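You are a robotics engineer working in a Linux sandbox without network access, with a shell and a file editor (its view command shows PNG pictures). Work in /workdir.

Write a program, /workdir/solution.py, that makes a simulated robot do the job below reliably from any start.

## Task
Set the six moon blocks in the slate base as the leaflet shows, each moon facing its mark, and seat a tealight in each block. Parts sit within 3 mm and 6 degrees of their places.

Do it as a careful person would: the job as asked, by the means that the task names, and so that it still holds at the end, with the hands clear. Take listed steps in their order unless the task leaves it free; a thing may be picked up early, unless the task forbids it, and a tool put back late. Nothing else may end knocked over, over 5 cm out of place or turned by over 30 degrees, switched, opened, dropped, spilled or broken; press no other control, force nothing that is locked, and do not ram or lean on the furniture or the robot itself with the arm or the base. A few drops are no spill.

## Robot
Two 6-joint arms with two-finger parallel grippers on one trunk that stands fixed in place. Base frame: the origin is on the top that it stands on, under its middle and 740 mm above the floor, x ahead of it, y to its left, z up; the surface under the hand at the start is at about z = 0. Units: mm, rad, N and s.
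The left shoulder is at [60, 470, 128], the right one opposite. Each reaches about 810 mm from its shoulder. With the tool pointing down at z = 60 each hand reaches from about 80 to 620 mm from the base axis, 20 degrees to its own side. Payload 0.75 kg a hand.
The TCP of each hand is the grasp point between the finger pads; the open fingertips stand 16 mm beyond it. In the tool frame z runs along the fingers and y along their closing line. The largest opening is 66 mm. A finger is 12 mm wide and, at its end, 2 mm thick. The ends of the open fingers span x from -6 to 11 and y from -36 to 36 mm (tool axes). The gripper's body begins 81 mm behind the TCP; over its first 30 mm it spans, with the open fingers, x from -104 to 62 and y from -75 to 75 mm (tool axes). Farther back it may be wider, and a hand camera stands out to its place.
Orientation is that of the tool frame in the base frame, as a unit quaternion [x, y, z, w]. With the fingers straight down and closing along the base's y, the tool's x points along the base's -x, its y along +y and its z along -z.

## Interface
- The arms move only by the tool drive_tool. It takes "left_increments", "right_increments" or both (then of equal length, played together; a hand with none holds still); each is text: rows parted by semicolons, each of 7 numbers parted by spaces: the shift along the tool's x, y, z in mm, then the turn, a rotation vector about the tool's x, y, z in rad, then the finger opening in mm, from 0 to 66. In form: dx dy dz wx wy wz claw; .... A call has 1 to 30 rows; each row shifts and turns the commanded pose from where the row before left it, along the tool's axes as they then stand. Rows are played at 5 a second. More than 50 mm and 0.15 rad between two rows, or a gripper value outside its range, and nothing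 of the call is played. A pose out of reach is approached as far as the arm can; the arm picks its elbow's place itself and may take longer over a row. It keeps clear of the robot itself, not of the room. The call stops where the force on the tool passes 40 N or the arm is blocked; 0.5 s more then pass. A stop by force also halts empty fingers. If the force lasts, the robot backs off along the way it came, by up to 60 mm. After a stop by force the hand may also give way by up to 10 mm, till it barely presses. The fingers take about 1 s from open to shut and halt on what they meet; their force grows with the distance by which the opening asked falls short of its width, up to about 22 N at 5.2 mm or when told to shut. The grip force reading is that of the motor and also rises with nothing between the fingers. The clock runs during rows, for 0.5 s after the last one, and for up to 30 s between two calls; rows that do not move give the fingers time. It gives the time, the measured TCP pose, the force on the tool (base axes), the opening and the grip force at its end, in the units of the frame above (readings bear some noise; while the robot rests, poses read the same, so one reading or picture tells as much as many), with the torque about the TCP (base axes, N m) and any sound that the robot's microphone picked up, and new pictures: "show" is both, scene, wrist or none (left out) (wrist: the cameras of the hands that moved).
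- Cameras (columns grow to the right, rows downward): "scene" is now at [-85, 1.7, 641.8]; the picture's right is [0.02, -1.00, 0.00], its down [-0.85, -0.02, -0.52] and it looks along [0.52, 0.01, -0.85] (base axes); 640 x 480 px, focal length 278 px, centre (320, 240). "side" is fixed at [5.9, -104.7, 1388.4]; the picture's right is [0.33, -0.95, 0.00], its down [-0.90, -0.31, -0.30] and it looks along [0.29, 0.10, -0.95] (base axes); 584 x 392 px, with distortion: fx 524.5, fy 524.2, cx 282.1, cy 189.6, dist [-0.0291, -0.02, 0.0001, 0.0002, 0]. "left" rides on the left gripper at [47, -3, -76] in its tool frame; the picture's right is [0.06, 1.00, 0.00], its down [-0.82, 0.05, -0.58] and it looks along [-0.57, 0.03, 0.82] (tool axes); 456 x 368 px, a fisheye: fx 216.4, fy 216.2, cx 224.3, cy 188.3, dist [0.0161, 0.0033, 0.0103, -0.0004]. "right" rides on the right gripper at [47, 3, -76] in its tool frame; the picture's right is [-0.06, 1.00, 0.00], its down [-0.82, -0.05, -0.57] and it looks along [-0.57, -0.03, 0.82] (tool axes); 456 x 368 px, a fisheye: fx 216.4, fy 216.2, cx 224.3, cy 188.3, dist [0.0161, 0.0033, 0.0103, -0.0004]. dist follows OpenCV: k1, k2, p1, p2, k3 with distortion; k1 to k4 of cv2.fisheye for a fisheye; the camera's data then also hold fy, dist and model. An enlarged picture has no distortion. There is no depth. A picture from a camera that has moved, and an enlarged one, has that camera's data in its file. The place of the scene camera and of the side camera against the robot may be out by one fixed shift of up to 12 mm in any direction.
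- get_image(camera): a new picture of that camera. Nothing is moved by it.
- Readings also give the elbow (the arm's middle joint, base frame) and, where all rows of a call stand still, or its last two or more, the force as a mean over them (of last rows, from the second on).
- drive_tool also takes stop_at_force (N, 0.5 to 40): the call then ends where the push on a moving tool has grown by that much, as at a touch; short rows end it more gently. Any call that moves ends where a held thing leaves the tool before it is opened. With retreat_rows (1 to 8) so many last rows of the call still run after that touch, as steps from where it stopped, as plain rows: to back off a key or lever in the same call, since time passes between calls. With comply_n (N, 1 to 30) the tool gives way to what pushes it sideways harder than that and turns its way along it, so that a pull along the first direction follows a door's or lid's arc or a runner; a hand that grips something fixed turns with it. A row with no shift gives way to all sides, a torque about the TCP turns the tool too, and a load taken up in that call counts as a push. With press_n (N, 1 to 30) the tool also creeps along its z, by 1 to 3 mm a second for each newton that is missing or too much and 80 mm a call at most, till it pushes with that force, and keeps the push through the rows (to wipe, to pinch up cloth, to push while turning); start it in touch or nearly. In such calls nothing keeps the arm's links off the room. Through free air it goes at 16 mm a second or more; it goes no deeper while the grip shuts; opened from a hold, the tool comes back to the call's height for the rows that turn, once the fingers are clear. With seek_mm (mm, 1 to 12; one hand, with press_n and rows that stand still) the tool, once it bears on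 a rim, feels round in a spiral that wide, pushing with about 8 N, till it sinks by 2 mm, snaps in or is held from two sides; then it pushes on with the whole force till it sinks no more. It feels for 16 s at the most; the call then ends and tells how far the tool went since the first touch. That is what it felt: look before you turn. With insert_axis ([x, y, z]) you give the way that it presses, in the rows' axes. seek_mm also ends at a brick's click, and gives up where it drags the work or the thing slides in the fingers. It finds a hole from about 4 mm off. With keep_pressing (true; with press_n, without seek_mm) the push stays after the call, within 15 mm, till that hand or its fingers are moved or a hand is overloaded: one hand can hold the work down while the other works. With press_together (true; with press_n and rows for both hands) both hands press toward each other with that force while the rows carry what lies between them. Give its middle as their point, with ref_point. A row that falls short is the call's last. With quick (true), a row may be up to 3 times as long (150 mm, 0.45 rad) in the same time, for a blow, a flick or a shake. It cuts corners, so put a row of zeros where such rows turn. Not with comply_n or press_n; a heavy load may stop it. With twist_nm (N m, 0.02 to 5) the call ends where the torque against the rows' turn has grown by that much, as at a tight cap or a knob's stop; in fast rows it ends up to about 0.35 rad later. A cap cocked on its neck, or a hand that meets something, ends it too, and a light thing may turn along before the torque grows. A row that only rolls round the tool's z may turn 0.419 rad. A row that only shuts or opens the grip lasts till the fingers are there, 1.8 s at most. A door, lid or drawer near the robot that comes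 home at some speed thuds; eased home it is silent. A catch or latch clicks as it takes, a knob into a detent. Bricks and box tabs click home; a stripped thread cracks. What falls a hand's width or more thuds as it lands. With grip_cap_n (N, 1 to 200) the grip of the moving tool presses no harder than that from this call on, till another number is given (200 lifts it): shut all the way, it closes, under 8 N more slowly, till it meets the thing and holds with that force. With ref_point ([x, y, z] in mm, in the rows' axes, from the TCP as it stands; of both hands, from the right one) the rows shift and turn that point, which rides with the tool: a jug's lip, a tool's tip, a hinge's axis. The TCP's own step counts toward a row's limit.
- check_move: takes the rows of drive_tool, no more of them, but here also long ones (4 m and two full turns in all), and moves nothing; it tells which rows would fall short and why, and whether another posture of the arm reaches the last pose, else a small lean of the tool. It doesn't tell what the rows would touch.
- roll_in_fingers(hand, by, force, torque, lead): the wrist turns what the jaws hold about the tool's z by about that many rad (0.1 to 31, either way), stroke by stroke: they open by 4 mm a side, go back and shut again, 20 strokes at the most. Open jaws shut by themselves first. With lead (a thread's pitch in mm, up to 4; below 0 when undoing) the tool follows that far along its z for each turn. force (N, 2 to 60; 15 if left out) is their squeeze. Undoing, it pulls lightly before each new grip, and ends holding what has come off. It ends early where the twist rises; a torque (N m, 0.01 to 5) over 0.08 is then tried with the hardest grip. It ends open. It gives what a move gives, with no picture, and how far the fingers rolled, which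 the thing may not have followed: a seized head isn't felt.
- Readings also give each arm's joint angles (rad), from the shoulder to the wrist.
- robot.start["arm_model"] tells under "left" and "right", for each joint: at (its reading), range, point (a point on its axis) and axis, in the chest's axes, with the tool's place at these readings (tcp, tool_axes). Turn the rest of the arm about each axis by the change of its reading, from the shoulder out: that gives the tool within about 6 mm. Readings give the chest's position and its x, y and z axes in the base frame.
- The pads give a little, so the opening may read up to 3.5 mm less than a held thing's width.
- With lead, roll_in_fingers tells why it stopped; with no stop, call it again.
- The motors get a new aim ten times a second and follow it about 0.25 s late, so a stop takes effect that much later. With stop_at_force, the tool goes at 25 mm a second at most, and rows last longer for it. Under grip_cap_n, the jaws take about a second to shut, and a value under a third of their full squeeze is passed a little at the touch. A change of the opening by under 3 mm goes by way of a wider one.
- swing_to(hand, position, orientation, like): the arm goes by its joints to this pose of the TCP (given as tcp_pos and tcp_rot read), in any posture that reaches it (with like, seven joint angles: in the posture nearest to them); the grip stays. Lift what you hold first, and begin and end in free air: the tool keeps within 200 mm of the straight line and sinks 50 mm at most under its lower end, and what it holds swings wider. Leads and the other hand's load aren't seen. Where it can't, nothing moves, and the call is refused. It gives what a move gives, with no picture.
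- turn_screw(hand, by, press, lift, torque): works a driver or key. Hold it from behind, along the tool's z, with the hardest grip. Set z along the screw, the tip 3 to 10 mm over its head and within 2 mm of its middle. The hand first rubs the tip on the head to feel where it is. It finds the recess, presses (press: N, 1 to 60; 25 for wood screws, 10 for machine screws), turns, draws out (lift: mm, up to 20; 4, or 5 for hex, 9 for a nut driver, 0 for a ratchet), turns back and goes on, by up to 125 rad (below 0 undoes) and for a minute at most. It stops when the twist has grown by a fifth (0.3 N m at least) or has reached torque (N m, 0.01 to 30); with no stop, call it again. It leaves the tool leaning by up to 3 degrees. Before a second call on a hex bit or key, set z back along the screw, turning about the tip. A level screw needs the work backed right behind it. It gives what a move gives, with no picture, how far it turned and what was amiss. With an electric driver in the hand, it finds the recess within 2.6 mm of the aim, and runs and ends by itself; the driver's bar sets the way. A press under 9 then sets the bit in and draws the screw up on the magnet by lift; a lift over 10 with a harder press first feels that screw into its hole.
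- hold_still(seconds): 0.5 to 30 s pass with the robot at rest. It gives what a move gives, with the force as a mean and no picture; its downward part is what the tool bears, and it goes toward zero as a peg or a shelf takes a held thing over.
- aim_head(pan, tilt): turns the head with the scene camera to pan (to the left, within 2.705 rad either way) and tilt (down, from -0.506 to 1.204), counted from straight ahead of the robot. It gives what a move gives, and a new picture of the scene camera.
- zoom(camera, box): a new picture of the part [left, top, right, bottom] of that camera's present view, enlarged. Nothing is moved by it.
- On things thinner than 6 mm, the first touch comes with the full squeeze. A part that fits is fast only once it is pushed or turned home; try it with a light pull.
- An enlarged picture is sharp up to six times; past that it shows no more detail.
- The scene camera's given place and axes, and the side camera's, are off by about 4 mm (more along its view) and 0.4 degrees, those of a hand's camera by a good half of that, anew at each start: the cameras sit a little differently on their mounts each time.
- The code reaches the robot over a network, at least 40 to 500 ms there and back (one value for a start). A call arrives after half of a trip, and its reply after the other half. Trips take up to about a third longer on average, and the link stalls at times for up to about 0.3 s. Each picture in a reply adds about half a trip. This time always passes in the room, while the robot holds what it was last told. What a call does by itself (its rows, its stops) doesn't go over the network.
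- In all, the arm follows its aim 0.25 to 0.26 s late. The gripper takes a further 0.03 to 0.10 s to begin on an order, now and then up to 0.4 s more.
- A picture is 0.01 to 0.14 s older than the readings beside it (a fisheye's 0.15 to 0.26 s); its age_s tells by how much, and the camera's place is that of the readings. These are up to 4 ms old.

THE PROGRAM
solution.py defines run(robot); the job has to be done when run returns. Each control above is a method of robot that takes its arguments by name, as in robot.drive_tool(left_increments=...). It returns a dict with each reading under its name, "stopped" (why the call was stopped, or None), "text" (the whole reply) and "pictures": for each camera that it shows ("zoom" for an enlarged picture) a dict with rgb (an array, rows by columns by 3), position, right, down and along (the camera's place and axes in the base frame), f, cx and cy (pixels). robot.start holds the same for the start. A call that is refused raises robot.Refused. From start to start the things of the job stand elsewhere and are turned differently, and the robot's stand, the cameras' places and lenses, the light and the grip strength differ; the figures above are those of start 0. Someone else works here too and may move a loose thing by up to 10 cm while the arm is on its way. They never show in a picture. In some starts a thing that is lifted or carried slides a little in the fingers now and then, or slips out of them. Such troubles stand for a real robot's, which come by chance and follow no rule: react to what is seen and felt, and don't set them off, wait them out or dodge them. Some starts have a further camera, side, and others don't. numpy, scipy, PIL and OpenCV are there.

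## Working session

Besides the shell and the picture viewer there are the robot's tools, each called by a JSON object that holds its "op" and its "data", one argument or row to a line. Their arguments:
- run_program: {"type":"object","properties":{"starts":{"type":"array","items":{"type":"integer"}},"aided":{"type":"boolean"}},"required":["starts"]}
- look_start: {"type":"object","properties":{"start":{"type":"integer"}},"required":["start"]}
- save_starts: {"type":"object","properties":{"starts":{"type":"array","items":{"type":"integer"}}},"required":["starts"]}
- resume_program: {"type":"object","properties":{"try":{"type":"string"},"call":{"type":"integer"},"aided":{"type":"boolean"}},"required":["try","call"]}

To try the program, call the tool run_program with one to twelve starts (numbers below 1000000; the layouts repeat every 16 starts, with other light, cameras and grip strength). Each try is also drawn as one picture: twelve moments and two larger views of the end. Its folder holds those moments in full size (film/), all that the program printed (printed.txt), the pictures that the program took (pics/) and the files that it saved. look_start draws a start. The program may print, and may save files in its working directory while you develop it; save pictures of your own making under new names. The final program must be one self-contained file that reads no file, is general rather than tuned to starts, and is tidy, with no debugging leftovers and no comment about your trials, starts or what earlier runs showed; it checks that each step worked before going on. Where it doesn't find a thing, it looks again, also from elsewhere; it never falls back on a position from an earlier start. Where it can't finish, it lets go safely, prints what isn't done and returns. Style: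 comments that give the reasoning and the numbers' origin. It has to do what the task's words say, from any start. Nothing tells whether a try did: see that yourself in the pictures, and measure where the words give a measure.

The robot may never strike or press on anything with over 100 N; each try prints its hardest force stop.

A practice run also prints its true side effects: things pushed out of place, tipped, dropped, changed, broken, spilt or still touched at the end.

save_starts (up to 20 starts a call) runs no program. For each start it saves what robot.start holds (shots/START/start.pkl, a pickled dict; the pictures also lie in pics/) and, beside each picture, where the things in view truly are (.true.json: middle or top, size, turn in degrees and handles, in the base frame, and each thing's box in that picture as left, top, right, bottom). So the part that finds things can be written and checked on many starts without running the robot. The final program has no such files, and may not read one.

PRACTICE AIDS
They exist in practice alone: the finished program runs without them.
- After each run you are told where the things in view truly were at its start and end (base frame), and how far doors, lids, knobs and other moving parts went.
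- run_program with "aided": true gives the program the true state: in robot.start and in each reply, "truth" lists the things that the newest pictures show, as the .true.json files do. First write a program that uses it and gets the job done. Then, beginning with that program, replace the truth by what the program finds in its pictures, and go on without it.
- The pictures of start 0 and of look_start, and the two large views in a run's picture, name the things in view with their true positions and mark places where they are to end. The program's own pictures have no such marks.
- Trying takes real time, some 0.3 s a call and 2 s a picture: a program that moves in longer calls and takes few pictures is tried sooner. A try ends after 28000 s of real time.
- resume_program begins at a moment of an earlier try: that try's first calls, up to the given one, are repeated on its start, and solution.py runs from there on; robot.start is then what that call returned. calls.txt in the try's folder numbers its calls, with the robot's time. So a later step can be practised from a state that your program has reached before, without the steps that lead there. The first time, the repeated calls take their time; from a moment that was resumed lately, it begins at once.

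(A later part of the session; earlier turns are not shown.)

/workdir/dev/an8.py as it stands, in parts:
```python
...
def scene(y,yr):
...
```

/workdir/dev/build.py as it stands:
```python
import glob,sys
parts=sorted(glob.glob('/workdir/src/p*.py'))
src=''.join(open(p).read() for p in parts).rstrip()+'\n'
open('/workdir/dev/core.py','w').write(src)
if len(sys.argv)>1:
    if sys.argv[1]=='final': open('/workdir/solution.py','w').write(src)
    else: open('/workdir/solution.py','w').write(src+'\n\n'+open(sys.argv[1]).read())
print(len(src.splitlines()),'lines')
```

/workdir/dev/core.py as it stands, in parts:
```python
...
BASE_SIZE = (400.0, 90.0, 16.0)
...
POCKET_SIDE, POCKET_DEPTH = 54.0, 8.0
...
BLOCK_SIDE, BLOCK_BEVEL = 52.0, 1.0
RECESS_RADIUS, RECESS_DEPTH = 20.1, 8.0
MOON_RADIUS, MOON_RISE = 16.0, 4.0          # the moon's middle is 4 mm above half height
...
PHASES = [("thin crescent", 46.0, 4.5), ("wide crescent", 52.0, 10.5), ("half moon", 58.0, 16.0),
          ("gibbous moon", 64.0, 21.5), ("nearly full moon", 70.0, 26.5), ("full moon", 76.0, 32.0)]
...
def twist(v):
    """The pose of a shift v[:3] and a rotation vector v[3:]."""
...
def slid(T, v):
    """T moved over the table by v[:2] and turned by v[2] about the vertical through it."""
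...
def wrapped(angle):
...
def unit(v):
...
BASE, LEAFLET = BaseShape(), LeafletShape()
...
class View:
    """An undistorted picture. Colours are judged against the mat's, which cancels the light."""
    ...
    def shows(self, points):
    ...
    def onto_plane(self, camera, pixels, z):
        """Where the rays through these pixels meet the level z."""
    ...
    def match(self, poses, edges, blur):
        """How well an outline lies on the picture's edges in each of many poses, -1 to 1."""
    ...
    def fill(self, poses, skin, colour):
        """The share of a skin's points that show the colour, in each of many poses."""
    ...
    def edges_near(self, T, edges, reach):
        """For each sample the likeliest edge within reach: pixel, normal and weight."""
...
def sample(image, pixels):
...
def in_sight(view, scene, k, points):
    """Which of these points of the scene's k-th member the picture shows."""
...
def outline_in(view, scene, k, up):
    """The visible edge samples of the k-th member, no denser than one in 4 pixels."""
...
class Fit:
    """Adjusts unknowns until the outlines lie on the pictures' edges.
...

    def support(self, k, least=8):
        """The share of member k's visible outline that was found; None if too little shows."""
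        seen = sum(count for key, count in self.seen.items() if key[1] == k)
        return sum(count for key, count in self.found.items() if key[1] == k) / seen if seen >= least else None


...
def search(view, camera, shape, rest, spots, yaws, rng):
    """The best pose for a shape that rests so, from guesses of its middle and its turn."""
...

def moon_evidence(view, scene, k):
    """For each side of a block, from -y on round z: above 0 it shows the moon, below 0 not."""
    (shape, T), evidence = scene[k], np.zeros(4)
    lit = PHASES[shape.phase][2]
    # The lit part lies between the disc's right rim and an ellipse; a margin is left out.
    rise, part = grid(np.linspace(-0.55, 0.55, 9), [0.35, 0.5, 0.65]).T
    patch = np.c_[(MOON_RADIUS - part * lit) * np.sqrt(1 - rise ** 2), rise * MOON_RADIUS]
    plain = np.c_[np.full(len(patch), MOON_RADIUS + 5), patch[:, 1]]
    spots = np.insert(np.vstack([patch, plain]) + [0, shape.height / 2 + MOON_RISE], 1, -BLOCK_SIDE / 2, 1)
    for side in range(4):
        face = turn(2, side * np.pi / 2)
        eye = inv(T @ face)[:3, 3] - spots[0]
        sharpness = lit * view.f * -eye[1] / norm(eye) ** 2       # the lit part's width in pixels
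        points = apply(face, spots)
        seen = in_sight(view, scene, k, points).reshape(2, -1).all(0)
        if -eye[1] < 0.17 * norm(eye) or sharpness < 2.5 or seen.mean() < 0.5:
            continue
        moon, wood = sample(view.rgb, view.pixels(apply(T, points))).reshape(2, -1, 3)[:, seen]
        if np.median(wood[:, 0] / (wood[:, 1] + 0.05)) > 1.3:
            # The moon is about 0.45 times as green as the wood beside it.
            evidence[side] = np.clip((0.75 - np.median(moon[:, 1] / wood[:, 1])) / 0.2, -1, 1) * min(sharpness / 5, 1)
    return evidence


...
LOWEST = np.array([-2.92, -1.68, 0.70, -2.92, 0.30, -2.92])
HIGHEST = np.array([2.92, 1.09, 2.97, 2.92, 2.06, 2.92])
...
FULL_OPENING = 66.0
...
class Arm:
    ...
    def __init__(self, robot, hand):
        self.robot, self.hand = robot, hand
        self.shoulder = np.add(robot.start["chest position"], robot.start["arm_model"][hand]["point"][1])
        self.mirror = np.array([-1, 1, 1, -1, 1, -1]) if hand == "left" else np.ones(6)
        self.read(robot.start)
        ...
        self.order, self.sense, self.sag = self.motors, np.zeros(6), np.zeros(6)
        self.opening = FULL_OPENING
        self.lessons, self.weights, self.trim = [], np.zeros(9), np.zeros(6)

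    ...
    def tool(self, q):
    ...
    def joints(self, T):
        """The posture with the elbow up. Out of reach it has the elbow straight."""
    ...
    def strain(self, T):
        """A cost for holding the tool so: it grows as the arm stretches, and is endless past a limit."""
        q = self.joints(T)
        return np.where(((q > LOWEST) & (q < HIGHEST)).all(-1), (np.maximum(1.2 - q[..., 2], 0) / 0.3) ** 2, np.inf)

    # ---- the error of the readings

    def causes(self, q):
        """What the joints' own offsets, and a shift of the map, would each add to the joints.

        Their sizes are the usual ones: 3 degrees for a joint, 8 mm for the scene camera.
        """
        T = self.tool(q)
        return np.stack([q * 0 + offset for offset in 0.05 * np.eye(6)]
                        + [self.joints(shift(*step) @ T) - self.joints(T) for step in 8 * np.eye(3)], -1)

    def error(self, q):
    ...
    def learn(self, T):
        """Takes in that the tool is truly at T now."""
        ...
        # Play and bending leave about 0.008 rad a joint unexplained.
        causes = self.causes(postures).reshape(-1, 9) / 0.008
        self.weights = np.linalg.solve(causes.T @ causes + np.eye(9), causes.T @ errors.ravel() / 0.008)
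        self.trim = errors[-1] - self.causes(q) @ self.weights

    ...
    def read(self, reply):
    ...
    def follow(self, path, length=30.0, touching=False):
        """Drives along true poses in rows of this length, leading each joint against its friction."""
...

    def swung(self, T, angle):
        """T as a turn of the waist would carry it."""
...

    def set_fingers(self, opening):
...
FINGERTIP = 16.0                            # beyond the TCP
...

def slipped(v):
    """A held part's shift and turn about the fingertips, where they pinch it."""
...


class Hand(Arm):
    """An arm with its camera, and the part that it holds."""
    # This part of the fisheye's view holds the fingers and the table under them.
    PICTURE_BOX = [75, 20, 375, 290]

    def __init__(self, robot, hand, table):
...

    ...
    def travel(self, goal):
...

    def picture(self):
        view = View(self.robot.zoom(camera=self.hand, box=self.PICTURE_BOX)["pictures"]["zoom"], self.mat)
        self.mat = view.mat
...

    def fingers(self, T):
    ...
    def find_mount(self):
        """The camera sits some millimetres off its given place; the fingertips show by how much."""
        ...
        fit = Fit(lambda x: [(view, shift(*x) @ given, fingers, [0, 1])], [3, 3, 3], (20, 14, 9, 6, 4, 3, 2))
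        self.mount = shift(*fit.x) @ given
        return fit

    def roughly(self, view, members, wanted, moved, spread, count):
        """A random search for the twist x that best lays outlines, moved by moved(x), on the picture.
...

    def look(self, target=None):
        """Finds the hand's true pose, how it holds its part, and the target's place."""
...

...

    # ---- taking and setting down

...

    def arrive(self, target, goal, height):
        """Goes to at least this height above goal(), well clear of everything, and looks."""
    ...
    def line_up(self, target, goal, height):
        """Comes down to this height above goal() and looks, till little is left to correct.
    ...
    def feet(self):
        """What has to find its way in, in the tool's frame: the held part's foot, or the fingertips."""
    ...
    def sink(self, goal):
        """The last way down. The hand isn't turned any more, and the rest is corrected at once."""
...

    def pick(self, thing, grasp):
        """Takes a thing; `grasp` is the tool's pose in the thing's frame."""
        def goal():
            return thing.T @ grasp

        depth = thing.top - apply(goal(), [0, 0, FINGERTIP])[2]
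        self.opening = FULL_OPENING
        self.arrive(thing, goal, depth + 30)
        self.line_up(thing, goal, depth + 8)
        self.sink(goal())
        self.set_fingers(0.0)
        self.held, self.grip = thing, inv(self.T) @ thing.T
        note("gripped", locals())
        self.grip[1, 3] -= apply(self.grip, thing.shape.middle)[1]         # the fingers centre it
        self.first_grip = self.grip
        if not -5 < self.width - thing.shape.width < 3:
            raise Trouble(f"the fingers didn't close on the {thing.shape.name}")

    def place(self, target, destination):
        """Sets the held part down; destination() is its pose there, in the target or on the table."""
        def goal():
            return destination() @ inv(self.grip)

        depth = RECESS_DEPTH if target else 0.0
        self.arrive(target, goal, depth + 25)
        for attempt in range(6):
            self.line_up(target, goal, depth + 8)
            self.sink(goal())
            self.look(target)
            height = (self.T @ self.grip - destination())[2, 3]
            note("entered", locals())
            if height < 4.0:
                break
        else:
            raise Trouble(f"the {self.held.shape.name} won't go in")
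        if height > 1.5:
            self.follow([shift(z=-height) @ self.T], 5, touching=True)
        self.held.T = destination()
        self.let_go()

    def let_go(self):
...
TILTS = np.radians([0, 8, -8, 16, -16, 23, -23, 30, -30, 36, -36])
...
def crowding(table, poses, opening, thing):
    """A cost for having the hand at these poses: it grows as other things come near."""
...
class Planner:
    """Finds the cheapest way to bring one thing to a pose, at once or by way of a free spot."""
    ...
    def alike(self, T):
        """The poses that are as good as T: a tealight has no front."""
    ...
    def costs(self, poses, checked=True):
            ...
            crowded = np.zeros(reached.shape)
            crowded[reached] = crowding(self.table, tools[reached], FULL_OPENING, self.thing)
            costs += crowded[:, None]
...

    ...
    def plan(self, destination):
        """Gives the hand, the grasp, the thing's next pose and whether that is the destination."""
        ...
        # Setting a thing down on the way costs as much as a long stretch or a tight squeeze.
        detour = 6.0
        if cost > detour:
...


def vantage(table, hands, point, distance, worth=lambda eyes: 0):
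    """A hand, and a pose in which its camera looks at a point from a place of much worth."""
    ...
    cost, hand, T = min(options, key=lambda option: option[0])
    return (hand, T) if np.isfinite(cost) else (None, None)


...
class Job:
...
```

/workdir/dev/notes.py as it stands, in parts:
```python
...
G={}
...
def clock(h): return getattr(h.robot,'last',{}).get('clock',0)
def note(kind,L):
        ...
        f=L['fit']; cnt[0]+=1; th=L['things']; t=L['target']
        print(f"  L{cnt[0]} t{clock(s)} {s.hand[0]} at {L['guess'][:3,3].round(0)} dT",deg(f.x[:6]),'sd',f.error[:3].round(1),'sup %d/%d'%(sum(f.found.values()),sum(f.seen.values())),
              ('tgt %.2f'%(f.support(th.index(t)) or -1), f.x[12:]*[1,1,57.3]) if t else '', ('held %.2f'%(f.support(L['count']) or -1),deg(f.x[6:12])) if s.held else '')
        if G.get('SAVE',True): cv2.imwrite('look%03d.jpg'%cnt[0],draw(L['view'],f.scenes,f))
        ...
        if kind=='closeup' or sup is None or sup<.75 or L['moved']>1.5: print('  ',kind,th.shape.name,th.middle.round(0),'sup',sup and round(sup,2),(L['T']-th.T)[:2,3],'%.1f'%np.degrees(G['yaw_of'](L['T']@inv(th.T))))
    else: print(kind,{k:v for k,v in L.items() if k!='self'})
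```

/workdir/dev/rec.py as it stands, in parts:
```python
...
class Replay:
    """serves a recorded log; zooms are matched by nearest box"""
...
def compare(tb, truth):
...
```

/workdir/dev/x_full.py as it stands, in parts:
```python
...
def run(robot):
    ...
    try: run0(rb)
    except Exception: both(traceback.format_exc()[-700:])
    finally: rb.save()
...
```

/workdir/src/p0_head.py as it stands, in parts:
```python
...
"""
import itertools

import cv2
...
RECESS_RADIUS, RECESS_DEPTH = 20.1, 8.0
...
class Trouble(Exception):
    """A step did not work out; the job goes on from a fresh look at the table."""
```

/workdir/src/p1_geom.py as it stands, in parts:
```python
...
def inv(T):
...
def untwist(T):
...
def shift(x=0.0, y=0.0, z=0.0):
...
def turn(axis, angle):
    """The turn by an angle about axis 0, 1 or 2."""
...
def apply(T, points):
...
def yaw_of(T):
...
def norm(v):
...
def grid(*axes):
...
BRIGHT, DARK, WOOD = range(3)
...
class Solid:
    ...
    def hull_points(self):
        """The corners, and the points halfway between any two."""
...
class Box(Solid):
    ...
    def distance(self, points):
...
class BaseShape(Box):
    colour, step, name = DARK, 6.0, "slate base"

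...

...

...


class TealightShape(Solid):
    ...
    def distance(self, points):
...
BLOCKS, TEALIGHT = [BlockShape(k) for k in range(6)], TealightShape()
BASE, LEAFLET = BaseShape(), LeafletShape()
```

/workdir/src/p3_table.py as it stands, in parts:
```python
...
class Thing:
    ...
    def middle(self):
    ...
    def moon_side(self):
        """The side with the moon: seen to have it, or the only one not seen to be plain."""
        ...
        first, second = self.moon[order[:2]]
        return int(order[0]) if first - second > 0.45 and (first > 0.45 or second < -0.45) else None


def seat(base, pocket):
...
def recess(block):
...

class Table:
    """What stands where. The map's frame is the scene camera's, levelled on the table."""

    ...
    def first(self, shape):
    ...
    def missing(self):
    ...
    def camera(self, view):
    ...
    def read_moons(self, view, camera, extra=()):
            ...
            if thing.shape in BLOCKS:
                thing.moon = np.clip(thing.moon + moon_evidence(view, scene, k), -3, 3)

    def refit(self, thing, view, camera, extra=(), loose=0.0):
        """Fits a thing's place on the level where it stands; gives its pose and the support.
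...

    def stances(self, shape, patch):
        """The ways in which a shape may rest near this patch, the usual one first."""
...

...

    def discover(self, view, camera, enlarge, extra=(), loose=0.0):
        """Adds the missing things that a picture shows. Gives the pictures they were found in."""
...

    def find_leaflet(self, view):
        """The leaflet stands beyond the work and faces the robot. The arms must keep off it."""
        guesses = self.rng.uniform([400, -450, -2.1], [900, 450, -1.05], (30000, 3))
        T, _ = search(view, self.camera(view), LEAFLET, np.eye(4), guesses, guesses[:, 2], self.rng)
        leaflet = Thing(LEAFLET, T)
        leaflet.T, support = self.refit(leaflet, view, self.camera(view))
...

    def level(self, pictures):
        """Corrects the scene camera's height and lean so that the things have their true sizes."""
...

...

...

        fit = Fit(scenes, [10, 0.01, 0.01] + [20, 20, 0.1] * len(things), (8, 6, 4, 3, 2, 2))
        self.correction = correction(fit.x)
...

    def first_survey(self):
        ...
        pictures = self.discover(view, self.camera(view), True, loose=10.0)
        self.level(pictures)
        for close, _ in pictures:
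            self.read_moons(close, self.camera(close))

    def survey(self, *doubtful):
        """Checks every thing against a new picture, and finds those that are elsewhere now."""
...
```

{"op": "resume_program", "data": {
  "try": "010_start0",
  "call": 76,
  "aided": true
}}

```text
start 0: the program ran to its end; ended at 157 s after 3 calls; force stops 0; side effects: moon block is still touched; picture: runs/011_start0/film.png
truly, at the start (base frame, mm): slate base middle [427.0, 55.0, 8.0], turned -91.0 degrees; thin crescent moon block middle [139.0, -78.0, 23.0], turned -108.0 degrees; wide crescent moon block middle [485.0, 343.0, 26.0], turned 5.0 degrees; half moon block middle [375.0, -384.0, 29.0], turned 30.0 degrees; gibbous moon block middle [315.0, 438.0, 32.0], turned 54.0 degrees; nearly full moon block middle [528.0, 71.0, 35.0], turned -15.0 degrees; full moon block middle [511.0, 423.0, 38.0], turned -64.0 degrees; unlit tealight middle [412.0, 302.0, 9.0], turned 89.0 degrees; unlit tealight middle [294.0, 184.0, 9.0], turned -78.0 degrees; unlit tealight middle [524.0, 203.0, 9.0], turned -52.0 degrees; unlit tealight middle [434.0, -190.0, 9.0], turned 124.0 degrees; unlit tealight middle [379.0, -277.0, 9.0], turned -166.0 degrees; unlit tealight middle [309.0, 32.0, 9.0], turned -36.0 degrees; leaflet middle [680.0, 121.0, 133.0], turned -90.0 degrees
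truly, at the end (base frame, mm): slate base middle [427.0, 55.0, 8.0], turned -91.0 degrees; thin crescent moon block middle [436.0, 215.0, 31.0], turned -91.0 degrees; wide crescent moon block middle [436.0, 150.0, 34.0], turned -91.0 degrees; half moon block middle [434.0, 86.0, 37.0], turned -91.0 degrees; gibbous moon block middle [315.0, 438.0, 32.0], turned 54.0 degrees; nearly full moon block middle [528.0, 71.0, 35.0], turned -15.0 degrees; full moon block middle [511.0, 423.0, 38.0], turned -64.0 degrees; unlit tealight middle [412.0, 302.0, 9.0], turned 89.0 degrees; unlit tealight middle [294.0, 184.0, 9.0], turned -78.0 degrees; unlit tealight middle [524.0, 203.0, 9.0], turned -52.0 degrees; unlit tealight middle [434.0, -190.0, 9.0], turned 124.0 degrees; unlit tealight middle [379.0, -277.0, 9.0], turned -166.0 degrees; unlit tealight middle [309.0, 32.0, 9.0], turned -36.0 degrees; leaflet middle [680.0, 121.0, 133.0], turned -90.0 degrees; top dome middle [265.0, 800.0, 23.0], turned -90.0 degrees; tent spire middle [345.0, 800.0, 34.0], turned -90.0 degrees
146.2 [435.1, 71.7, 53.8] [0.669, 0.682, 0.2, -0.217] [([427.0, 55.0, 8.0], -91.0), ([436.0, 88.0, 44.0], -91.0)]
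clock: 156.0
left_tcp_pos: [262.2, 469.5, 303.8]
left_tcp_rot: [0.007, 0.998, -0.044, 0.035]
left_contact_force: [1.4, 0.9, 1.5]
left_mean force: [1.04, -0.06, -0.07]
left_moment: [-0.05, 0.04, 0.03]
left_width: 65.8
left_grasp_force: 0.0
left_joint angles: [-0.091, -0.522, 0.0, 1.806, 0.098, 1.798, -0.082]
left_elbow: [-37.6, 462.6, 418.9]
right_tcp_pos: [433.0, 71.8, 45.2]
right_tcp_rot: [0.666, 0.681, 0.21, -0.223]
right_contact_force: [6.4, 6.8, 2.1]
right_mean force: [-0.83, -2.72, 8.85]
right_moment: [-0.23, 0.05, 0.08]
right_width: 51.2
right_grasp_force: 22.1
right_joint angles: [0.845, 0.916, 0.0, 0.841, 0.511, 0.974, 2.19]
right_elbow: [240.1, -265.0, 260.5]
right joints allow a turn about the tool's z of: [0.873, -5.236]
the right tool went since the first touch: [-1.7, -0.4, -8.5]
chest position: [0.0, 0.1, 128.0]
chest axes: [[1.0, 0.0, 0.0], [0.0, 1.0, 0.0], [0.0, 0.0, 1.0]]
head pan, tilt: [0.0, 0.998]
stopped in row 2 (right hand): it sank and bears again, or is held from two sides; the commanded pose is now the measured one
[([427.0, 55.0, 8.0], -91.0), ([434.0, 86.0, 37.0], -91.0)]
157.1 [433.0, 71.9, 45.2] [0.666, 0.681, 0.21, -0.223] [6.4, 6.2, 1.4]
```

```bash
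cd /workdir; python3 - <<'E'
import re
def sub(f,a,b,n=1):
    s=open('src/'+f).read(); assert s.count(a)>=1,(f,a); assert n!=1 or s.count(a)==1,(f,a,s.count(a)); open('src/'+f,'w').write(s.replace(a,b))
# ---- moon evidence
s=open('src/p2_vision.py').read()
s=s[:s.index('def moon_evidence')]+'''def moon_evidence(view, scene, k, up):
    """For each side of a block, from -y on round z: up to 1 if it shows the moon, to -1 if not."""
    (shape, T), evidence = scene[k], np.zeros(4)
    edges = outline_in(view, scene, k, up)
    if len(edges) < 15:
        return evidence
    # A side that seems plain counts only if the block truly is where the map has it, to a millimetre.
    slack = max(1.5, view.f / norm(T[:3, 3]))
    at, _, strength = view.edges_near(T, edges, int(slack) + 2)
    if np.mean((norm(at - view.pixels(apply(T, edges[:, :3]))) < slack) & (strength > 0)) < 0.65:
        return evidence
    # The lit part lies between the disc's right rim and an ellipse; a margin is left out.
    lit = PHASES[shape.phase][2]
    rise, part = grid(np.linspace(-0.55, 0.55, 9), [0.35, 0.5, 0.65]).T
    patch = np.c_[(MOON_RADIUS - part * lit) * np.sqrt(1 - rise ** 2), rise * MOON_RADIUS]
    plain = np.c_[np.full(len(patch), MOON_RADIUS + 5), patch[:, 1]]
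    spots = np.vstack([plain] + [patch + [aside, 0] for aside in (-1.5, 0, 1.5)])
    spots = np.insert(spots + [0, shape.height / 2 + MOON_RISE], 1, -BLOCK_SIDE / 2, 1)
    for side in range(4):
        face = turn(2, side * np.pi / 2)
        eye = inv(T @ face)[:3, 3] - spots[0]
        sharpness = lit * view.f * -eye[1] / norm(eye) ** 2       # the lit part's width in pixels
        points = apply(face, spots)
        seen = in_sight(view, scene, k, points).reshape(4, -1).all(0)
        if -eye[1] < 0.17 * norm(eye) or sharpness < 2.5 or seen.mean() < 0.5:
            continue
        wood, *moon = sample(view.rgb, view.pixels(apply(T, points))).reshape(4, -1, 3)[:, seen]
        if np.median(wood[:, 0] / (wood[:, 1] + 0.05)) > 1.3:
            # The moon has 0.55 less green than the wood beside it; blur takes some of that away.
            darkness = 1 - min(np.median(colours[:, 1] / wood[:, 1]) for colours in moon)
            share = darkness / (0.55 * np.tanh(sharpness / 3.2))
            evidence[side] = np.clip((share - 0.45) / 0.3, -1, 1) * min(sharpness / 5, 1)
    return evidence


'''
open('src/p2_vision.py','w').write(s)
sub('p3_table.py','''                thing.moon = np.clip(thing.moon + moon_evidence(view, scene, k), -3, 3)
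''','''                evidence = moon_evidence(view, scene, k, camera[2, :3])
                thing.moon = np.where(np.abs(evidence) > 0.8 * np.abs(thing.moon), evidence, thing.moon)
''')
sub('p3_table.py','''        return int(order[0]) if first - second > 0.45 and (first > 0.45 or second < -0.45) else None''',
'''        return int(order[0]) if (first > 0.45 and second < 0.1) or (first > -0.1 and second < -0.45) else None''')
s=open('src/p3_table.py').read()
a=s.index('    def stances('); b=s.index('    def discover(')
s=s[:a]+'''    def stances(self, shape, camera, spot):
        """The ways in which a shape may rest on the line of sight through this spot."""
        levels = [0.0]
        for thing in self.things:
            if thing.shape is BASE or (thing.shape in BLOCKS and shape is TEALIGHT):
                above = along_sight(camera, spot, thing.top + shape.height / 2) - [0, 0, shape.height / 2]
                if thing.shape.distance(apply(inv(thing.T), above)) < 20:
                    levels += [thing.top - POCKET_DEPTH, thing.top]
        return [shift(z=z) for z in levels]

    def has_room(self, thing):
        """Whether a thing could be where it seems: in a pocket, in a recess or outside the others."""
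        points = apply(thing.T, thing.shape.hull_points())
        for other in self.things:
            if other.shape is BASE:
                hollows, width = [seat(other, pocket) for pocket in range(6)], POCKET_SIDE
            else:
                hollows, width = [recess(other)] * (other.shape in BLOCKS), 2 * RECESS_RADIUS
            inside = any(np.abs(apply(inv(T), thing.T[:3, 3])).max() < (width - thing.shape.width) / 2 + 2 for T in hollows)
            if not inside and other.shape.distance(apply(inv(other.T), points)).min() < -4:
                return False
        return True

    def identify(self, view, camera, patch, shapes, extra, loose):
        """Looks for one of these shapes at a patch of table points; gives a Thing or None."""
        tries, pixels = [], view.pixels(apply(inv(camera), patch))
        for shape in shapes:
            count = 20000 if shape is BASE else 3000
            for rest in self.stances(shape, camera, patch.mean(0)):
                spots = view.onto_plane(camera, self.rng.choice(pixels, count), apply(rest, shape.middle)[2])
                spots += self.rng.normal(0, 8, spots.shape)
                # A block's outline repeats each quarter turn, the base's nearly each half turn.
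                yaws = np.arctan2(*(spots[:, :2] - camera[:2, 3]).T[::-1]) + self.rng.uniform(0, np.pi / 2, count)
                if shape is BASE:
                    yaws = self.rng.uniform(-np.pi, 0, count)
                T, mark = search(view, camera, shape, rest, spots, yaws, self.rng)
                tries += [(mark, shape, T)] + [(mark, shape, T @ turn(2, np.pi))] * (shape is BASE)
        best, found = 0.7, None
        for _, shape, T in sorted(tries, key=lambda entry: -entry[0])[:5]:
            thing = Thing(shape, T)
            fitted, support = self.refit(thing, view, camera, extra, loose)
            spot = along_sight(camera, apply(fitted, shape.middle), thing.middle[2])
            thing.T = turn(2, yaw_of(fitted @ inv(T))) @ T
            thing.T[:2, 3] += (spot - thing.middle)[:2]
            skin = shape.skin((inv(thing.T) @ camera)[:3, 3])
            note("identify", locals())
            if (support or 0) > best and view.fill(inv(camera) @ thing.T, skin, shape.colour) > 0.5 and self.has_room(thing):
                best, found = support, thing
        return found

'''+s[b:]
s=s.replace('''class Table:
''','''def along_sight(camera, point, z):
    """Where the camera's line of sight through a point meets the level z."""
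    eye = camera[:3, 3]
    return eye + (point - eye) * (z - eye[2]) / (point[2] - eye[2])


class Table:
''')
s=s.replace("(8, 6, 4, 3, 2, 2))","(9, 8, 6, 4, 3, 2, 2))")
open('src/p3_table.py','w').write(s)
sub('p1_geom.py','''    colour, step, name = DARK, 6.0, "slate base"''','''    colour, step, name, width = DARK, 6.0, "slate base", BASE_SIZE[1]''')
E
python3 dev/build.py
cat > dev/t_survey.py <<'E'
import sys,pickle,copy,time; sys.path.insert(0,'/workdir/dev')
import core; from core import *
from rec import *
core.note=lambda *a:None
np.set_printoptions(precision=1,suppress=True,linewidth=200)
for run in sys.argv[1:]:
    run,*dz=run.split(':'); log=pickle.load(open('/workdir/runs/%s/log.pkl'%run,'rb'))[:70]
    for n,a,o in log:
        for p in o.get('pictures',{}).values():
            if dz and a.get('camera')=='scene': p['position']=np.add(p['position'],[0,0,float(dz[0])])
    rb=Replay(log,loose=True); job=Job(rb); tb=job.table; t=time.time()
    tb.first_survey(); c=compare(tb,rb.start['truth'])
    E=np.array([x[1] for x in c if x[0]!='leaflet']); m=np.median(E,0)
    print(run,dz,'%.0fs'%(time.time()-t),'missing',[s.name for s in tb.missing()],'shift',m,'corr',untwist(tb.correction)[2].round(1),'leaf',[x[1]-m for x in c if x[0]=='leaflet'],
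      'worst %.1f'%norm(E-m).max(),'yaw %.1f'%max(abs(x[2]) for x in c),'moons',sum(x[3] is not None for x in c if 'block' in x[0]))
E
python3 dev/t_survey.py 010_start0 010_start1 010_start0:12 010_start0:-12 010_start1:15 010_start1:-6
```

```text
1400 lines
010_start0 [] 14s missing [] shift [ 0.8 -8.8  0. ] corr 3.5 leaf [array([-15.1,  -0.8,  -1.9])] worst 1.5 yaw 0.7 moons 4
010_start1 [] 13s missing [] shift [-5.1 -0.3  0. ] corr 12.6 leaf [array([-27.8,   0.6,  -1.9])] worst 1.7 yaw 0.6 moons 2
010_start0 ['12'] 12s missing [] shift [ 1.  -8.7  0. ] corr -8.6 leaf [array([10.9, -4.9, -1.9])] worst 1.5 yaw 0.7 moons 4
010_start0 ['-12'] 14s missing [] shift [ 0.7 -8.8  0. ] corr 15.5 leaf [array([-38.7,  -7.8,  -1.9])] worst 1.5 yaw 0.7 moons 4
010_start1 ['15'] 11s missing [] shift [-5.  -0.3  0. ] corr -2.4 leaf [array([ 0.8, -8.6, -1.9])] worst 1.7 yaw 1.0 moons 2
010_start1 ['-6'] 11s missing [] shift [-5.1 -0.3  0. ] corr 18.5 leaf [array([-35.6,  -5.2,  -1.9])] worst 1.7 yaw 0.3 moons 2
```

```bash
cd /workdir; python3 - <<'E'
def sub(f,a,b,n=1):
    s=open('src/'+f).read(); assert s.count(a)>=1,(f,a); assert n!=1 or s.count(a)==1,(f,a,s.count(a)); open('src/'+f,'w').write(s.replace(a,b))
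sub('p3_table.py','''        guesses = self.rng.uniform([400, -450, -2.1], [900, 450, -1.05], (30000, 3))
''','''        guesses = self.rng.uniform([400, -450, -2.1], [900, 450, -1.05], (30000, 3))
        self.things = [thing for thing in self.things if thing.shape is not LEAFLET]
''')
sub('p3_table.py','''        self.level(pictures)
        for close''','''        self.level(pictures)
        self.find_leaflet(view)
        for close''')
# ---- arm
sub('p4_arm.py','''self.lessons, self.weights, self.trim = [], np.zeros(9), np.zeros(6)''','''self.lessons, self.weights, self.trim = [], np.zeros(12), np.zeros(6)
        self.shunned = []                   # poses that were part of a step that failed''')
sub('p4_arm.py','''        q = self.joints(T)
        return np.where(((q > LOWEST) & (q < HIGHEST)).all(-1), (np.maximum(1.2 - q[..., 2], 0) / 0.3) ** 2, np.inf)
''','''        q = self.joints(T)
        cost = (np.maximum(1.2 - q[..., 2], 0) / 0.3) ** 2
        for other in self.shunned:
            cost = cost + 2.0 * (norm(q - self.joints(other)) < 0.3)
        return np.where(((q > LOWEST) & (q < HIGHEST)).all(-1), cost, np.inf)
''')
sub('p4_arm.py','''        """What the joints' own offsets, and a shift of the map, would each add to the joints.

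        Their sizes are the usual ones: 3 degrees for a joint, 8 mm for the scene camera.
        """
        T = self.tool(q)
        return np.stack([q * 0 + offset for offset in 0.05 * np.eye(6)]
                        + [self.joints(shift(*step) @ T) - self.joints(T) for step in 8 * np.eye(3)], -1)
''','''        """What the joints' own offsets, a shift of the map and one of the fingers would each add.

        Their sizes are the usual ones: 3 degrees, 8 mm for the scene camera, 3 mm for the hand's.
        """
        T = self.tool(q)
        shifted = [shift(*step) @ T for step in 8 * np.eye(3)] + [T @ shift(*step) for step in 3 * np.eye(3)]
        return np.stack([q * 0 + offset for offset in 0.05 * np.eye(6)]
                        + [wrapped(self.joints(other) - self.joints(T)) for other in shifted], -1)
''')
sub('p4_arm.py','''        causes = self.causes(postures).reshape(-1, 9) / 0.008
        self.weights = np.linalg.solve(causes.T @ causes + np.eye(9), causes.T @ errors.ravel() / 0.008)''',
'''        causes = self.causes(postures).reshape(-1, 12) / 0.008
        self.weights = np.linalg.solve(causes.T @ causes + np.eye(12), causes.T @ errors.ravel() / 0.008)''')
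sub('p4_arm.py','''    def swung(''','''    def feel_down(self):
        """Presses straight down and feels round in a small spiral, till what is held sinks in."""
        rows = "; ".join([f"0 0 0 0 0 0 {self.opening}"] * 2)
        self.read(self.robot.drive_tool(**{self.hand + "_increments": rows}, press_n=6, seek_mm=3,
                                        insert_axis=(-self.T[2, :3]).tolist()))
        self.order = self.motors

    def swung(''')

s=open('src/p5_hand.py').read()
a=s.index('    def look(self'); b=s.index('    # ---- taking and setting down')
s=s[:a]+'''    def match(self, view, things, target, widened):
        """Fits the hand's pose (x[:6]), its grip (x[6:12]) and the target's place (x[12:]) to a picture."""
        guess, practised = self.T, len(self.lessons) > 1

        def members(x):
            T = guess @ twist(x[:6])
            return ([(thing.shape, slid(thing.T, x[12:]) if thing is target else thing.T) for thing in things]
                    + ([(self.held.shape, T @ slipped(x[6:12]) @ self.grip)] if self.held else []) + self.fingers(T))

        # At first the hand may be 15 mm and 6 degrees off; later looks find it within a third of that.
        doubt = np.repeat([4, 0.02] if practised and not widened else [9, 0.05], 3)
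        sliding = np.array([8, 1.5, 8, 0.03, 0.25, 0.03] if widened else [3, 1.5, 3, 0.03, 0.07, 0.03])
        if self.held and self.held.shape is TEALIGHT and not widened:
            sliding[3:] = 0.003
        x = np.zeros(15)
        nearby = [(shape, inv(guess) @ T) for shape, T in members(x)]
        wanted = [k for k, thing in enumerate(things) if thing.shape is not LEAFLET]
        x[:6] = self.roughly(view, nearby, wanted, lambda x: inv(twist(x)), doubt, 2000 if doubt[0] < 5 else 10000)
        if self.held:
            wanted.append(len(things))
            x[6:12] = self.roughly(view, nearby, wanted[-1:], slipped, sliding, 8000 if widened else 2000)
        return Fit(lambda x: [(view, guess @ twist(x[:6]) @ self.mount, members(x), wanted)],
                   np.r_[doubt, sliding, 0.7, 0.7, 0.005], (6, 4, 3, 2, 2), x)

    def look(self, target=None):
        """Finds the hand's true pose, how it holds its part, and the target's place."""
        view, guess, table = self.picture(), self.T, self.table
        things = [thing for thing in table.things if thing is not self.held]
        for widened in False, True:
            fit = self.match(view, things, target, widened)
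            note("look", locals())
            if self.held and (fit.support(len(things)) or 0) < 0.6:
                trouble = f"the {self.held.shape.name} has slipped in the fingers"
            elif target and (fit.support(things.index(target)) or 0) < 0.5:
                trouble = f"the {target.shape.name} is no longer where it was"
            elif (fit.support(*range(len(things)), least=30) or 1) < 0.45:
                trouble = f"the {self.hand} hand's picture doesn't match the map"
            else:
                break
        else:
            raise Trouble(trouble)
        if fit.support(*range(len(things)), least=20):
            self.learn(guess @ twist(fit.x[:6]))
        if self.held:
            self.grip = slipped(fit.x[6:12]) @ self.grip
            self.held.T = self.T @ self.grip
        if target:
            target.T = slid(target.T, fit.x[12:])
        table.read_moons(view, self.T @ self.mount, self.fingers(self.T))
        table.discover(view, self.T @ self.mount, False, self.fingers(self.T))

    def inspect(self, block):
        """Reads a block's sides in an enlarged picture; the block stands in the middle of the view."""
        self.look(block)
        self.table.read_moons(self.picture(self.MIDDLE_BOX), self.T @ self.mount, self.fingers(self.T))

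'''+s[b:]
s=s.replace('''    PICTURE_BOX = [75, 20, 375, 290]
''','''    PICTURE_BOX, MIDDLE_BOX = [75, 20, 375, 290], [154, 118, 294, 258]
''')
s=s.replace('''    def picture(self):
        view = View(self.robot.zoom(camera=self.hand, box=self.PICTURE_BOX)["pictures"]["zoom"], self.mat)''','''    def picture(self, box=PICTURE_BOX):
        view = View(self.robot.zoom(camera=self.hand, box=box)["pictures"]["zoom"], self.mat)''')
s=s.replace('''        self.mount = shift(*fit.x) @ given
        return fit
''','''        self.mount = shift(*fit.x) @ given
        note("mount", dict(x=fit.x))
''')
a=s.index('    def pick(self')
s=s[:a]+'''    def pick(self, thing, grasp):
        """Takes a thing; `grasp` is the tool's pose in the thing's frame."""
        def goal():
            return thing.T @ grasp

        depth = thing.top - apply(goal(), [0, 0, FINGERTIP])[2]
        self.opening = opening_for(thing.shape)
        self.arrive(thing, goal, depth + 30)
        self.line_up(thing, goal, depth + 8)
        self.sink(goal())
        if (self.T - goal())[2, 3] > 1.5:
            self.sink(goal())
        self.set_fingers(0.0)
        # The pads give, so the opening reads up to 3.5 mm less than the part's width.
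        if not -5 < self.width - thing.shape.width < 3:
            raise Trouble(f"the fingers didn't close on the {thing.shape.name}")
        self.held, self.grip = thing, inv(self.T) @ thing.T
        note("gripped", locals())
        self.grip[1, 3] -= apply(self.grip, thing.shape.middle)[1]         # the fingers centre it

    def place(self, target, destination):
        """Sets the held part down; destination() is its pose there, in the target or on the table."""
        depth = RECESS_DEPTH if target else 0.0

        def goal():
            """The fingertips stay above the rim; a part that is held low falls the last bit."""
            T = destination() @ inv(self.grip)
            tips = apply(T, grid([-5, 5], [0], [FINGERTIP]))[:, 2].min() - destination()[2, 3]
            return shift(z=np.clip(depth + 0.5 - tips, 0, 3)) @ T

        def height():
            self.look(target)
            height = (apply(self.T, self.feet()) - apply(goal(), self.feet()))[:, 2].mean()
            note("entered", dict(locals(), goal=goal))
            return height

        self.arrive(target, goal, depth + 25)
        for _ in range(4):
            self.line_up(target, goal, depth + 8)
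            self.sink(goal())
            left = height()
            if left > 1.5:
                self.follow([shift(z=-min(left + 1, 4)) @ self.T], 5, touching=True)
                left = height()
            if left > 2.5 and target:
                self.feel_down()
                left = height()
            if left < 2.5:
                self.held.T = destination()
                return self.let_go()
        raise Trouble(f"the {self.held.shape.name} won't go into its place")

    def let_go(self):
        """Opens the fingers and draws the hand up."""
        self.set_fingers(opening_for(self.held.shape) if self.held else FULL_OPENING)
        self.held = None
        self.follow([shift(z=45) @ self.T], 15)


'''
s=s.replace('''def slipped(v):''','''def opening_for(shape):
    return min(shape.width + 18, FULL_OPENING)


def slipped(v):''')
open('src/p5_hand.py','w').write(s)
sub('p2_vision.py','''    def support(self, k, least=8):
        """The share of member k's visible outline that was found; None if too little shows."""
        seen = sum(count for key, count in self.seen.items() if key[1] == k)
        return sum(count for key, count in self.found.items() if key[1] == k) / seen if seen >= least else None
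''','''    def support(self, *members, least=8):
        """The share of these members' visible outlines that was found; None if too little shows."""
        keys = [key for key in self.seen if key[1] in members]
        seen = sum(self.seen[key] for key in keys)
        return sum(self.found[key] for key in keys) / seen if seen >= least else None
''')
sub('p6_plan.py',"crowding(self.table, tools[reached], FULL_OPENING, self.thing)","crowding(self.table, tools[reached], opening_for(self.thing.shape), self.thing)")
sub('p6_plan.py',"detour = 6.0","detour = 5.0")
E
cat > src/p7_job.py <<'E'
# ---------------------------------------------------------------- the job

def apart(thing, T):
    """How far a thing's corners are from where they would be at the pose T; a tealight may be turned."""
    points = thing.shape.corners if thing.shape in BLOCKS else [[0, 0, 0], [0, 0, thing.shape.height]]
    return norm(apply(thing.T, points) - apply(T, points)).max()


class Job:
    def __init__(self, robot):
        shoulders = [np.add(robot.start["chest position"], robot.start["arm_model"][hand]["point"][1])
                     for hand in ("left", "right")]
        self.table = Table(robot, shoulders)
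        self.hands = [Hand(robot, hand, self.table) for hand in ("left", "right")]
        self.peeks = collections.Counter()
        self.lookouts = list(grid([300, 120, 480], [0, 250, -250, 430, -430], [20]))

    def park(self, *but):
        for hand in self.hands:
            if hand not in but:
                hand.park()

    def visit(self, hands, point, distance, worth=lambda eyes: 0):
        """Brings the handier of these hands' cameras to look at a point."""
        hand, T = vantage(self.table, hands, point, distance, worth)
        self.park(hand)
        hand.shunned.append(T)
        hand.travel(T)
        return hand

    # ---- what is done

    def block_is_set(self, pocket):
        base, block = self.table.first(BASE), self.table.first(BLOCKS[pocket])
        return bool(base and block and block.moon_side() is not None
                    and apart(block, seat(base, pocket) @ turn(2, -block.moon_side() * np.pi / 2)) < 3.5)

    def tealight_in(self, block):
        return next((tealight for tealight in self.table.tealights if apart(tealight, recess(block)) < 2.7), None)

    def undone(self):
        blocks = [self.table.first(shape) for shape in BLOCKS]
        return ([f"the {shape.name} is not set" for k, shape in enumerate(BLOCKS) if not self.block_is_set(k)]
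                + [f"the {shape.name} has no tealight" for shape, block in zip(BLOCKS, blocks)
                   if not (block and self.tealight_in(block))])

    # ---- single steps

    def practise(self, hand):
        """Two looks at the base show an arm the errors of its readings."""
        base = self.table.first(BASE)
        near_end = min((seat(base, pocket)[:3, 3] for pocket in (0, 5)), key=lambda end: norm(end - hand.shoulder))
        self.visit([hand], base.middle if hand.lessons else near_end, 280).look()

    def look_around(self):
        """Looks for what the scene camera can't see, from one more place above the table."""
        if not self.lookouts:
            raise GivingUp(f"the {self.table.missing()[0].name} is nowhere to be seen")
        self.visit(self.hands, self.lookouts.pop(0), 300).look()

    def find_moon(self, block):
        """Looks at the sides that have not been seen, or else turns the block round."""
        if block.moon.max() < -0.1 or np.sort(block.moon)[-2] >= 0.1:
            block.moon[:] = 0
        unseen = -(block.T @ turn(2, np.flatnonzero(block.moon > -0.45) * np.pi / 2))[:, :3, 1]

        def worth(eyes):
            return 5 * np.clip(unit(eyes - block.middle) @ unseen.T - 0.25, 0, 0.3).sum(1) / 0.3

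        self.peeks[block] += 1
        if self.peeks[block] % 4:
            self.visit(self.hands, block.middle, 200, worth).inspect(block)
            note("peek", dict(moon=block.moon))
        else:
            raise GivingUp("moon")

    def move(self, thing, target, destination):
        hand, grasp, end, final = Planner(self.table, self.hands, thing).plan(destination)
        self.park(hand)
        shunned = hand.shunned
        hand.shunned = shunned + [thing.T @ grasp, end @ grasp]
        hand.pick(thing, grasp)
        relative = inv(target.T) @ end
        if final:
            hand.place(target, lambda: target.T @ relative)
        else:
            hand.place(None, lambda: end)
        hand.shunned = shunned
        hand.park()
        self.table.survey(thing)

    def next_tealight(self):
        """Pairs loose tealights with empty blocks so that few need a detour; gives the first pair."""
        table = self.table
        blocks = [table.first(shape) for shape in BLOCKS]
        loose = [tealight for tealight in table.tealights if tealight not in map(self.tealight_in, blocks)]
        empty = [block for block in blocks if not self.tealight_in(block)]
        if not loose:
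            return None, None

        def ease(tealight, T):
            planner = Planner(table, self.hands, tealight)
            return planner.costs(planner.alike(T)).reshape(-1, 2, 4, len(TILTS)).min((0, 2))

        takes = [ease(tealight, tealight.T) for tealight in loose]
        gives = [ease(loose[0], recess(block)) for block in empty]
        costs = np.array([[min((take + give).min(), 8.0) for give in gives] for take in takes])
        k, j = min(zip(*linear_sum_assignment(costs)), key=lambda pair: pair[1])
        return loose[k], empty[j]

    def step(self):
        """Does the next thing that the map shows to be left, in the leaflet's order."""
        table, base = self.table, self.table.first(BASE)
        if not base:
            return self.look_around()
        for hand in self.hands:
            if len(hand.lessons) < 2:
                return self.practise(hand)
        for pocket, shape in enumerate(BLOCKS):
            if not self.block_is_set(pocket):
                block = table.first(shape)
                if not block:
                    return self.look_around()
                if block.moon_side() is None:
                    return self.find_moon(block)
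                return self.move(block, base, seat(base, pocket) @ turn(2, -block.moon_side() * np.pi / 2))
        tealight, block = self.next_tealight()
        if not tealight:
            return self.look_around()
        self.move(tealight, block, recess(block))

    def recover(self):
        """Empties the hands, parks them and looks at the table afresh."""
        for hand in self.hands:
            if hand.held and hand.width < hand.held.shape.width - 8:
                self.table.things.remove(hand.held)
                hand.held = None
            if hand.held:
                raise GivingUp("holding")
            if hand.T[2, 3] < 200:
                hand.let_go()
        self.park()
        self.table.survey()

    def work(self):
        self.park()
        self.table.first_survey()
        for hand in self.hands:
            hand.find_mount()
        self.go_on()

    def go_on(self):
        troubled = False
        for _ in range(70):
            note("step", locals())
            try:
                if troubled:
                    self.recover()
                troubled = False
                if not self.undone():
                    break
                self.step()
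            except Trouble as trouble:
                print(trouble)
                troubled = True
        self.park()
        print("; ".join(self.undone()) or "All six blocks are set, each with its tealight.")


def run(robot):
    Job(robot).work()
E
python3 - <<'E'
def sub(f,a,b,n=1):
    s=open('/workdir/'+f).read(); assert s.count(a)==1,(f,a,s.count(a)); open('/workdir/'+f,'w').write(s.replace(a,b))
sub('src/p0_head.py','import itertools\n','import collections\nimport itertools\n')
sub('src/p0_head.py','''from a fresh look at the table."""
''','''from a fresh look at the table."""


class GivingUp(Exception):
    """Nothing is left to try."""
''')
sub('src/p6_plan.py','''    return (hand, T) if np.isfinite(cost) else (None, None)''','''    if not np.isfinite(cost):
        raise Trouble("no hand can get a view of the place")
    return hand, T''')
sub('dev/notes.py',"(f.support(L['count']) or -1)","(f.support(len(th)) or -1)")
sub('dev/notes.py','''t{clock(s)} {s.hand[0]} at''','''t{clock(s)} {s.hand[0]}{' WIDE' if L['widened'] else ''} at''')
sub('dev/notes.py','''    else: print(kind,''','''    elif kind=='identify':
        if G.get('VERB'): print('   ident',L['shape'].name,L['thing'].middle.round(0),L['support'])
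    elif kind=='step':
        import state; n=len(s.table.robot.log)-1; state.save(s,'state%04d.pkl'%n,G,L['troubled']); print('-- call',n+G.get('CALL0',0),'t',clock(s.hands[0]),'missing',[x.name for x in s.table.missing()]); s.table.robot.save()if G.get('EVERY') else 0
    else: print(kind,''')
sub('dev/x_full.py',"except Exception: both","except BaseException: both")
E
cat > dev/state.py <<'E'
"""dev only: saves and restores the job's state"""
import pickle, numpy as np
def shapes(G): return [G['LEAFLET'],G['BASE'],G['TEALIGHT']]+G['BLOCKS']
def save(job,f,G,troubled):
    tb=job.table; S=shapes(G)
    d=dict(things=[(S.index(t.shape),t.T,t.moon) for t in tb.things],correction=tb.correction,mat=tb.mat,troubled=troubled,
      hands=[{k:(tb.things.index(v) if k=='held' and v else v) for k,v in h.__dict__.items() if k not in('robot','table')} for h in job.hands])
    pickle.dump(d,open(f,'wb'))
def load(robot,f,G,start):
    d=pickle.load(open(f,'rb')); S=shapes(G); now=robot.start; robot.start=start
    job=G['Job'](robot); robot.start=now; tb=job.table
    for k,T,m in d['things']:
        t=G['Thing'](S[k],T); t.moon=m; tb.things.append(t)
    tb.correction,tb.mat=d['correction'],d['mat']
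    for h,x in zip(job.hands,d['hands']):
        h.__dict__.update(x); h.held=None if h.held is None else tb.things[h.held]
    return job,d['troubled']
E
python3 dev/build.py dev/x_full.py; python3 -m pyflakes dev/core.py 2>&1 | grep -v "'note'" | head; sed -n 1,200p dev/t_plan.py | head -40
```

```text
1502 lines
python3.13: No module named pyflakes
import sys,time,pickle,json,glob; sys.path.insert(0,'/workdir/dev')
import core; from core import *
import notes; notes.G=vars(core); core.note=notes.note
class R: pass
def world(i):
    rb=R(); rb.start=pickle.load(open(f'/workdir/shots/{i}/start.pkl','rb'))
    tr={}
    for f in glob.glob(f'/workdir/shots/{i}/pics/*.true.json'):
        j=json.load(open(f)); j=j if isinstance(j,list) else j['things']
        for t in j: tr[(t['name'],tuple(t['centre']))]=t
    tb=Table(rb,[np.array([60,470,128.]),np.array([60,-470,128.])])
    for t in tr.values():
        T=flat(*t['centre'][:2],np.radians(t['yaw'])); n=t['name']
        if n=='leaflet': tb.things.append(Thing(LEAFLET,T@shift(y=-83)))
        elif n=='slate base': tb.things.append(Thing(BASE,T))
        elif n=='unlit tealight': tb.things.append(Thing(TEALIGHT,T))
        elif 'moon block' in n: tb.things.append(Thing([b for b in BLOCKS if n.startswith(b.name[:-6])][0],T))
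    return rb,tb
if __name__=='__main__':
  for i in map(int,sys.argv[1:]):
    rb,tb=world(i); print('== start',i,[m.name for m in tb.missing()])
    hands=[Hand(rb,h,tb) for h in ('left','right')]; base=tb.first(BASE); t0=time.time()
    for k in range(6):
        th=tb.first(BLOCKS[k]); final=False
        while th and not final:
            h,G,end,final=Planner(tb,hands,th).plan(seat(base,k)); th.T=end
    for k in range(6):
        b=tb.first(BLOCKS[k]); c=[t for t in tb.tealights if t.T[2,3]<5]
        if not b or not c: continue
        th=min(c,key=lambda t:norm(t.middle-b.middle)); final=False
        while not final:
            h,G,end,final=Planner(tb,hands,th).plan(recess(b)); th.T=end
    print(time.time()-t0)
```

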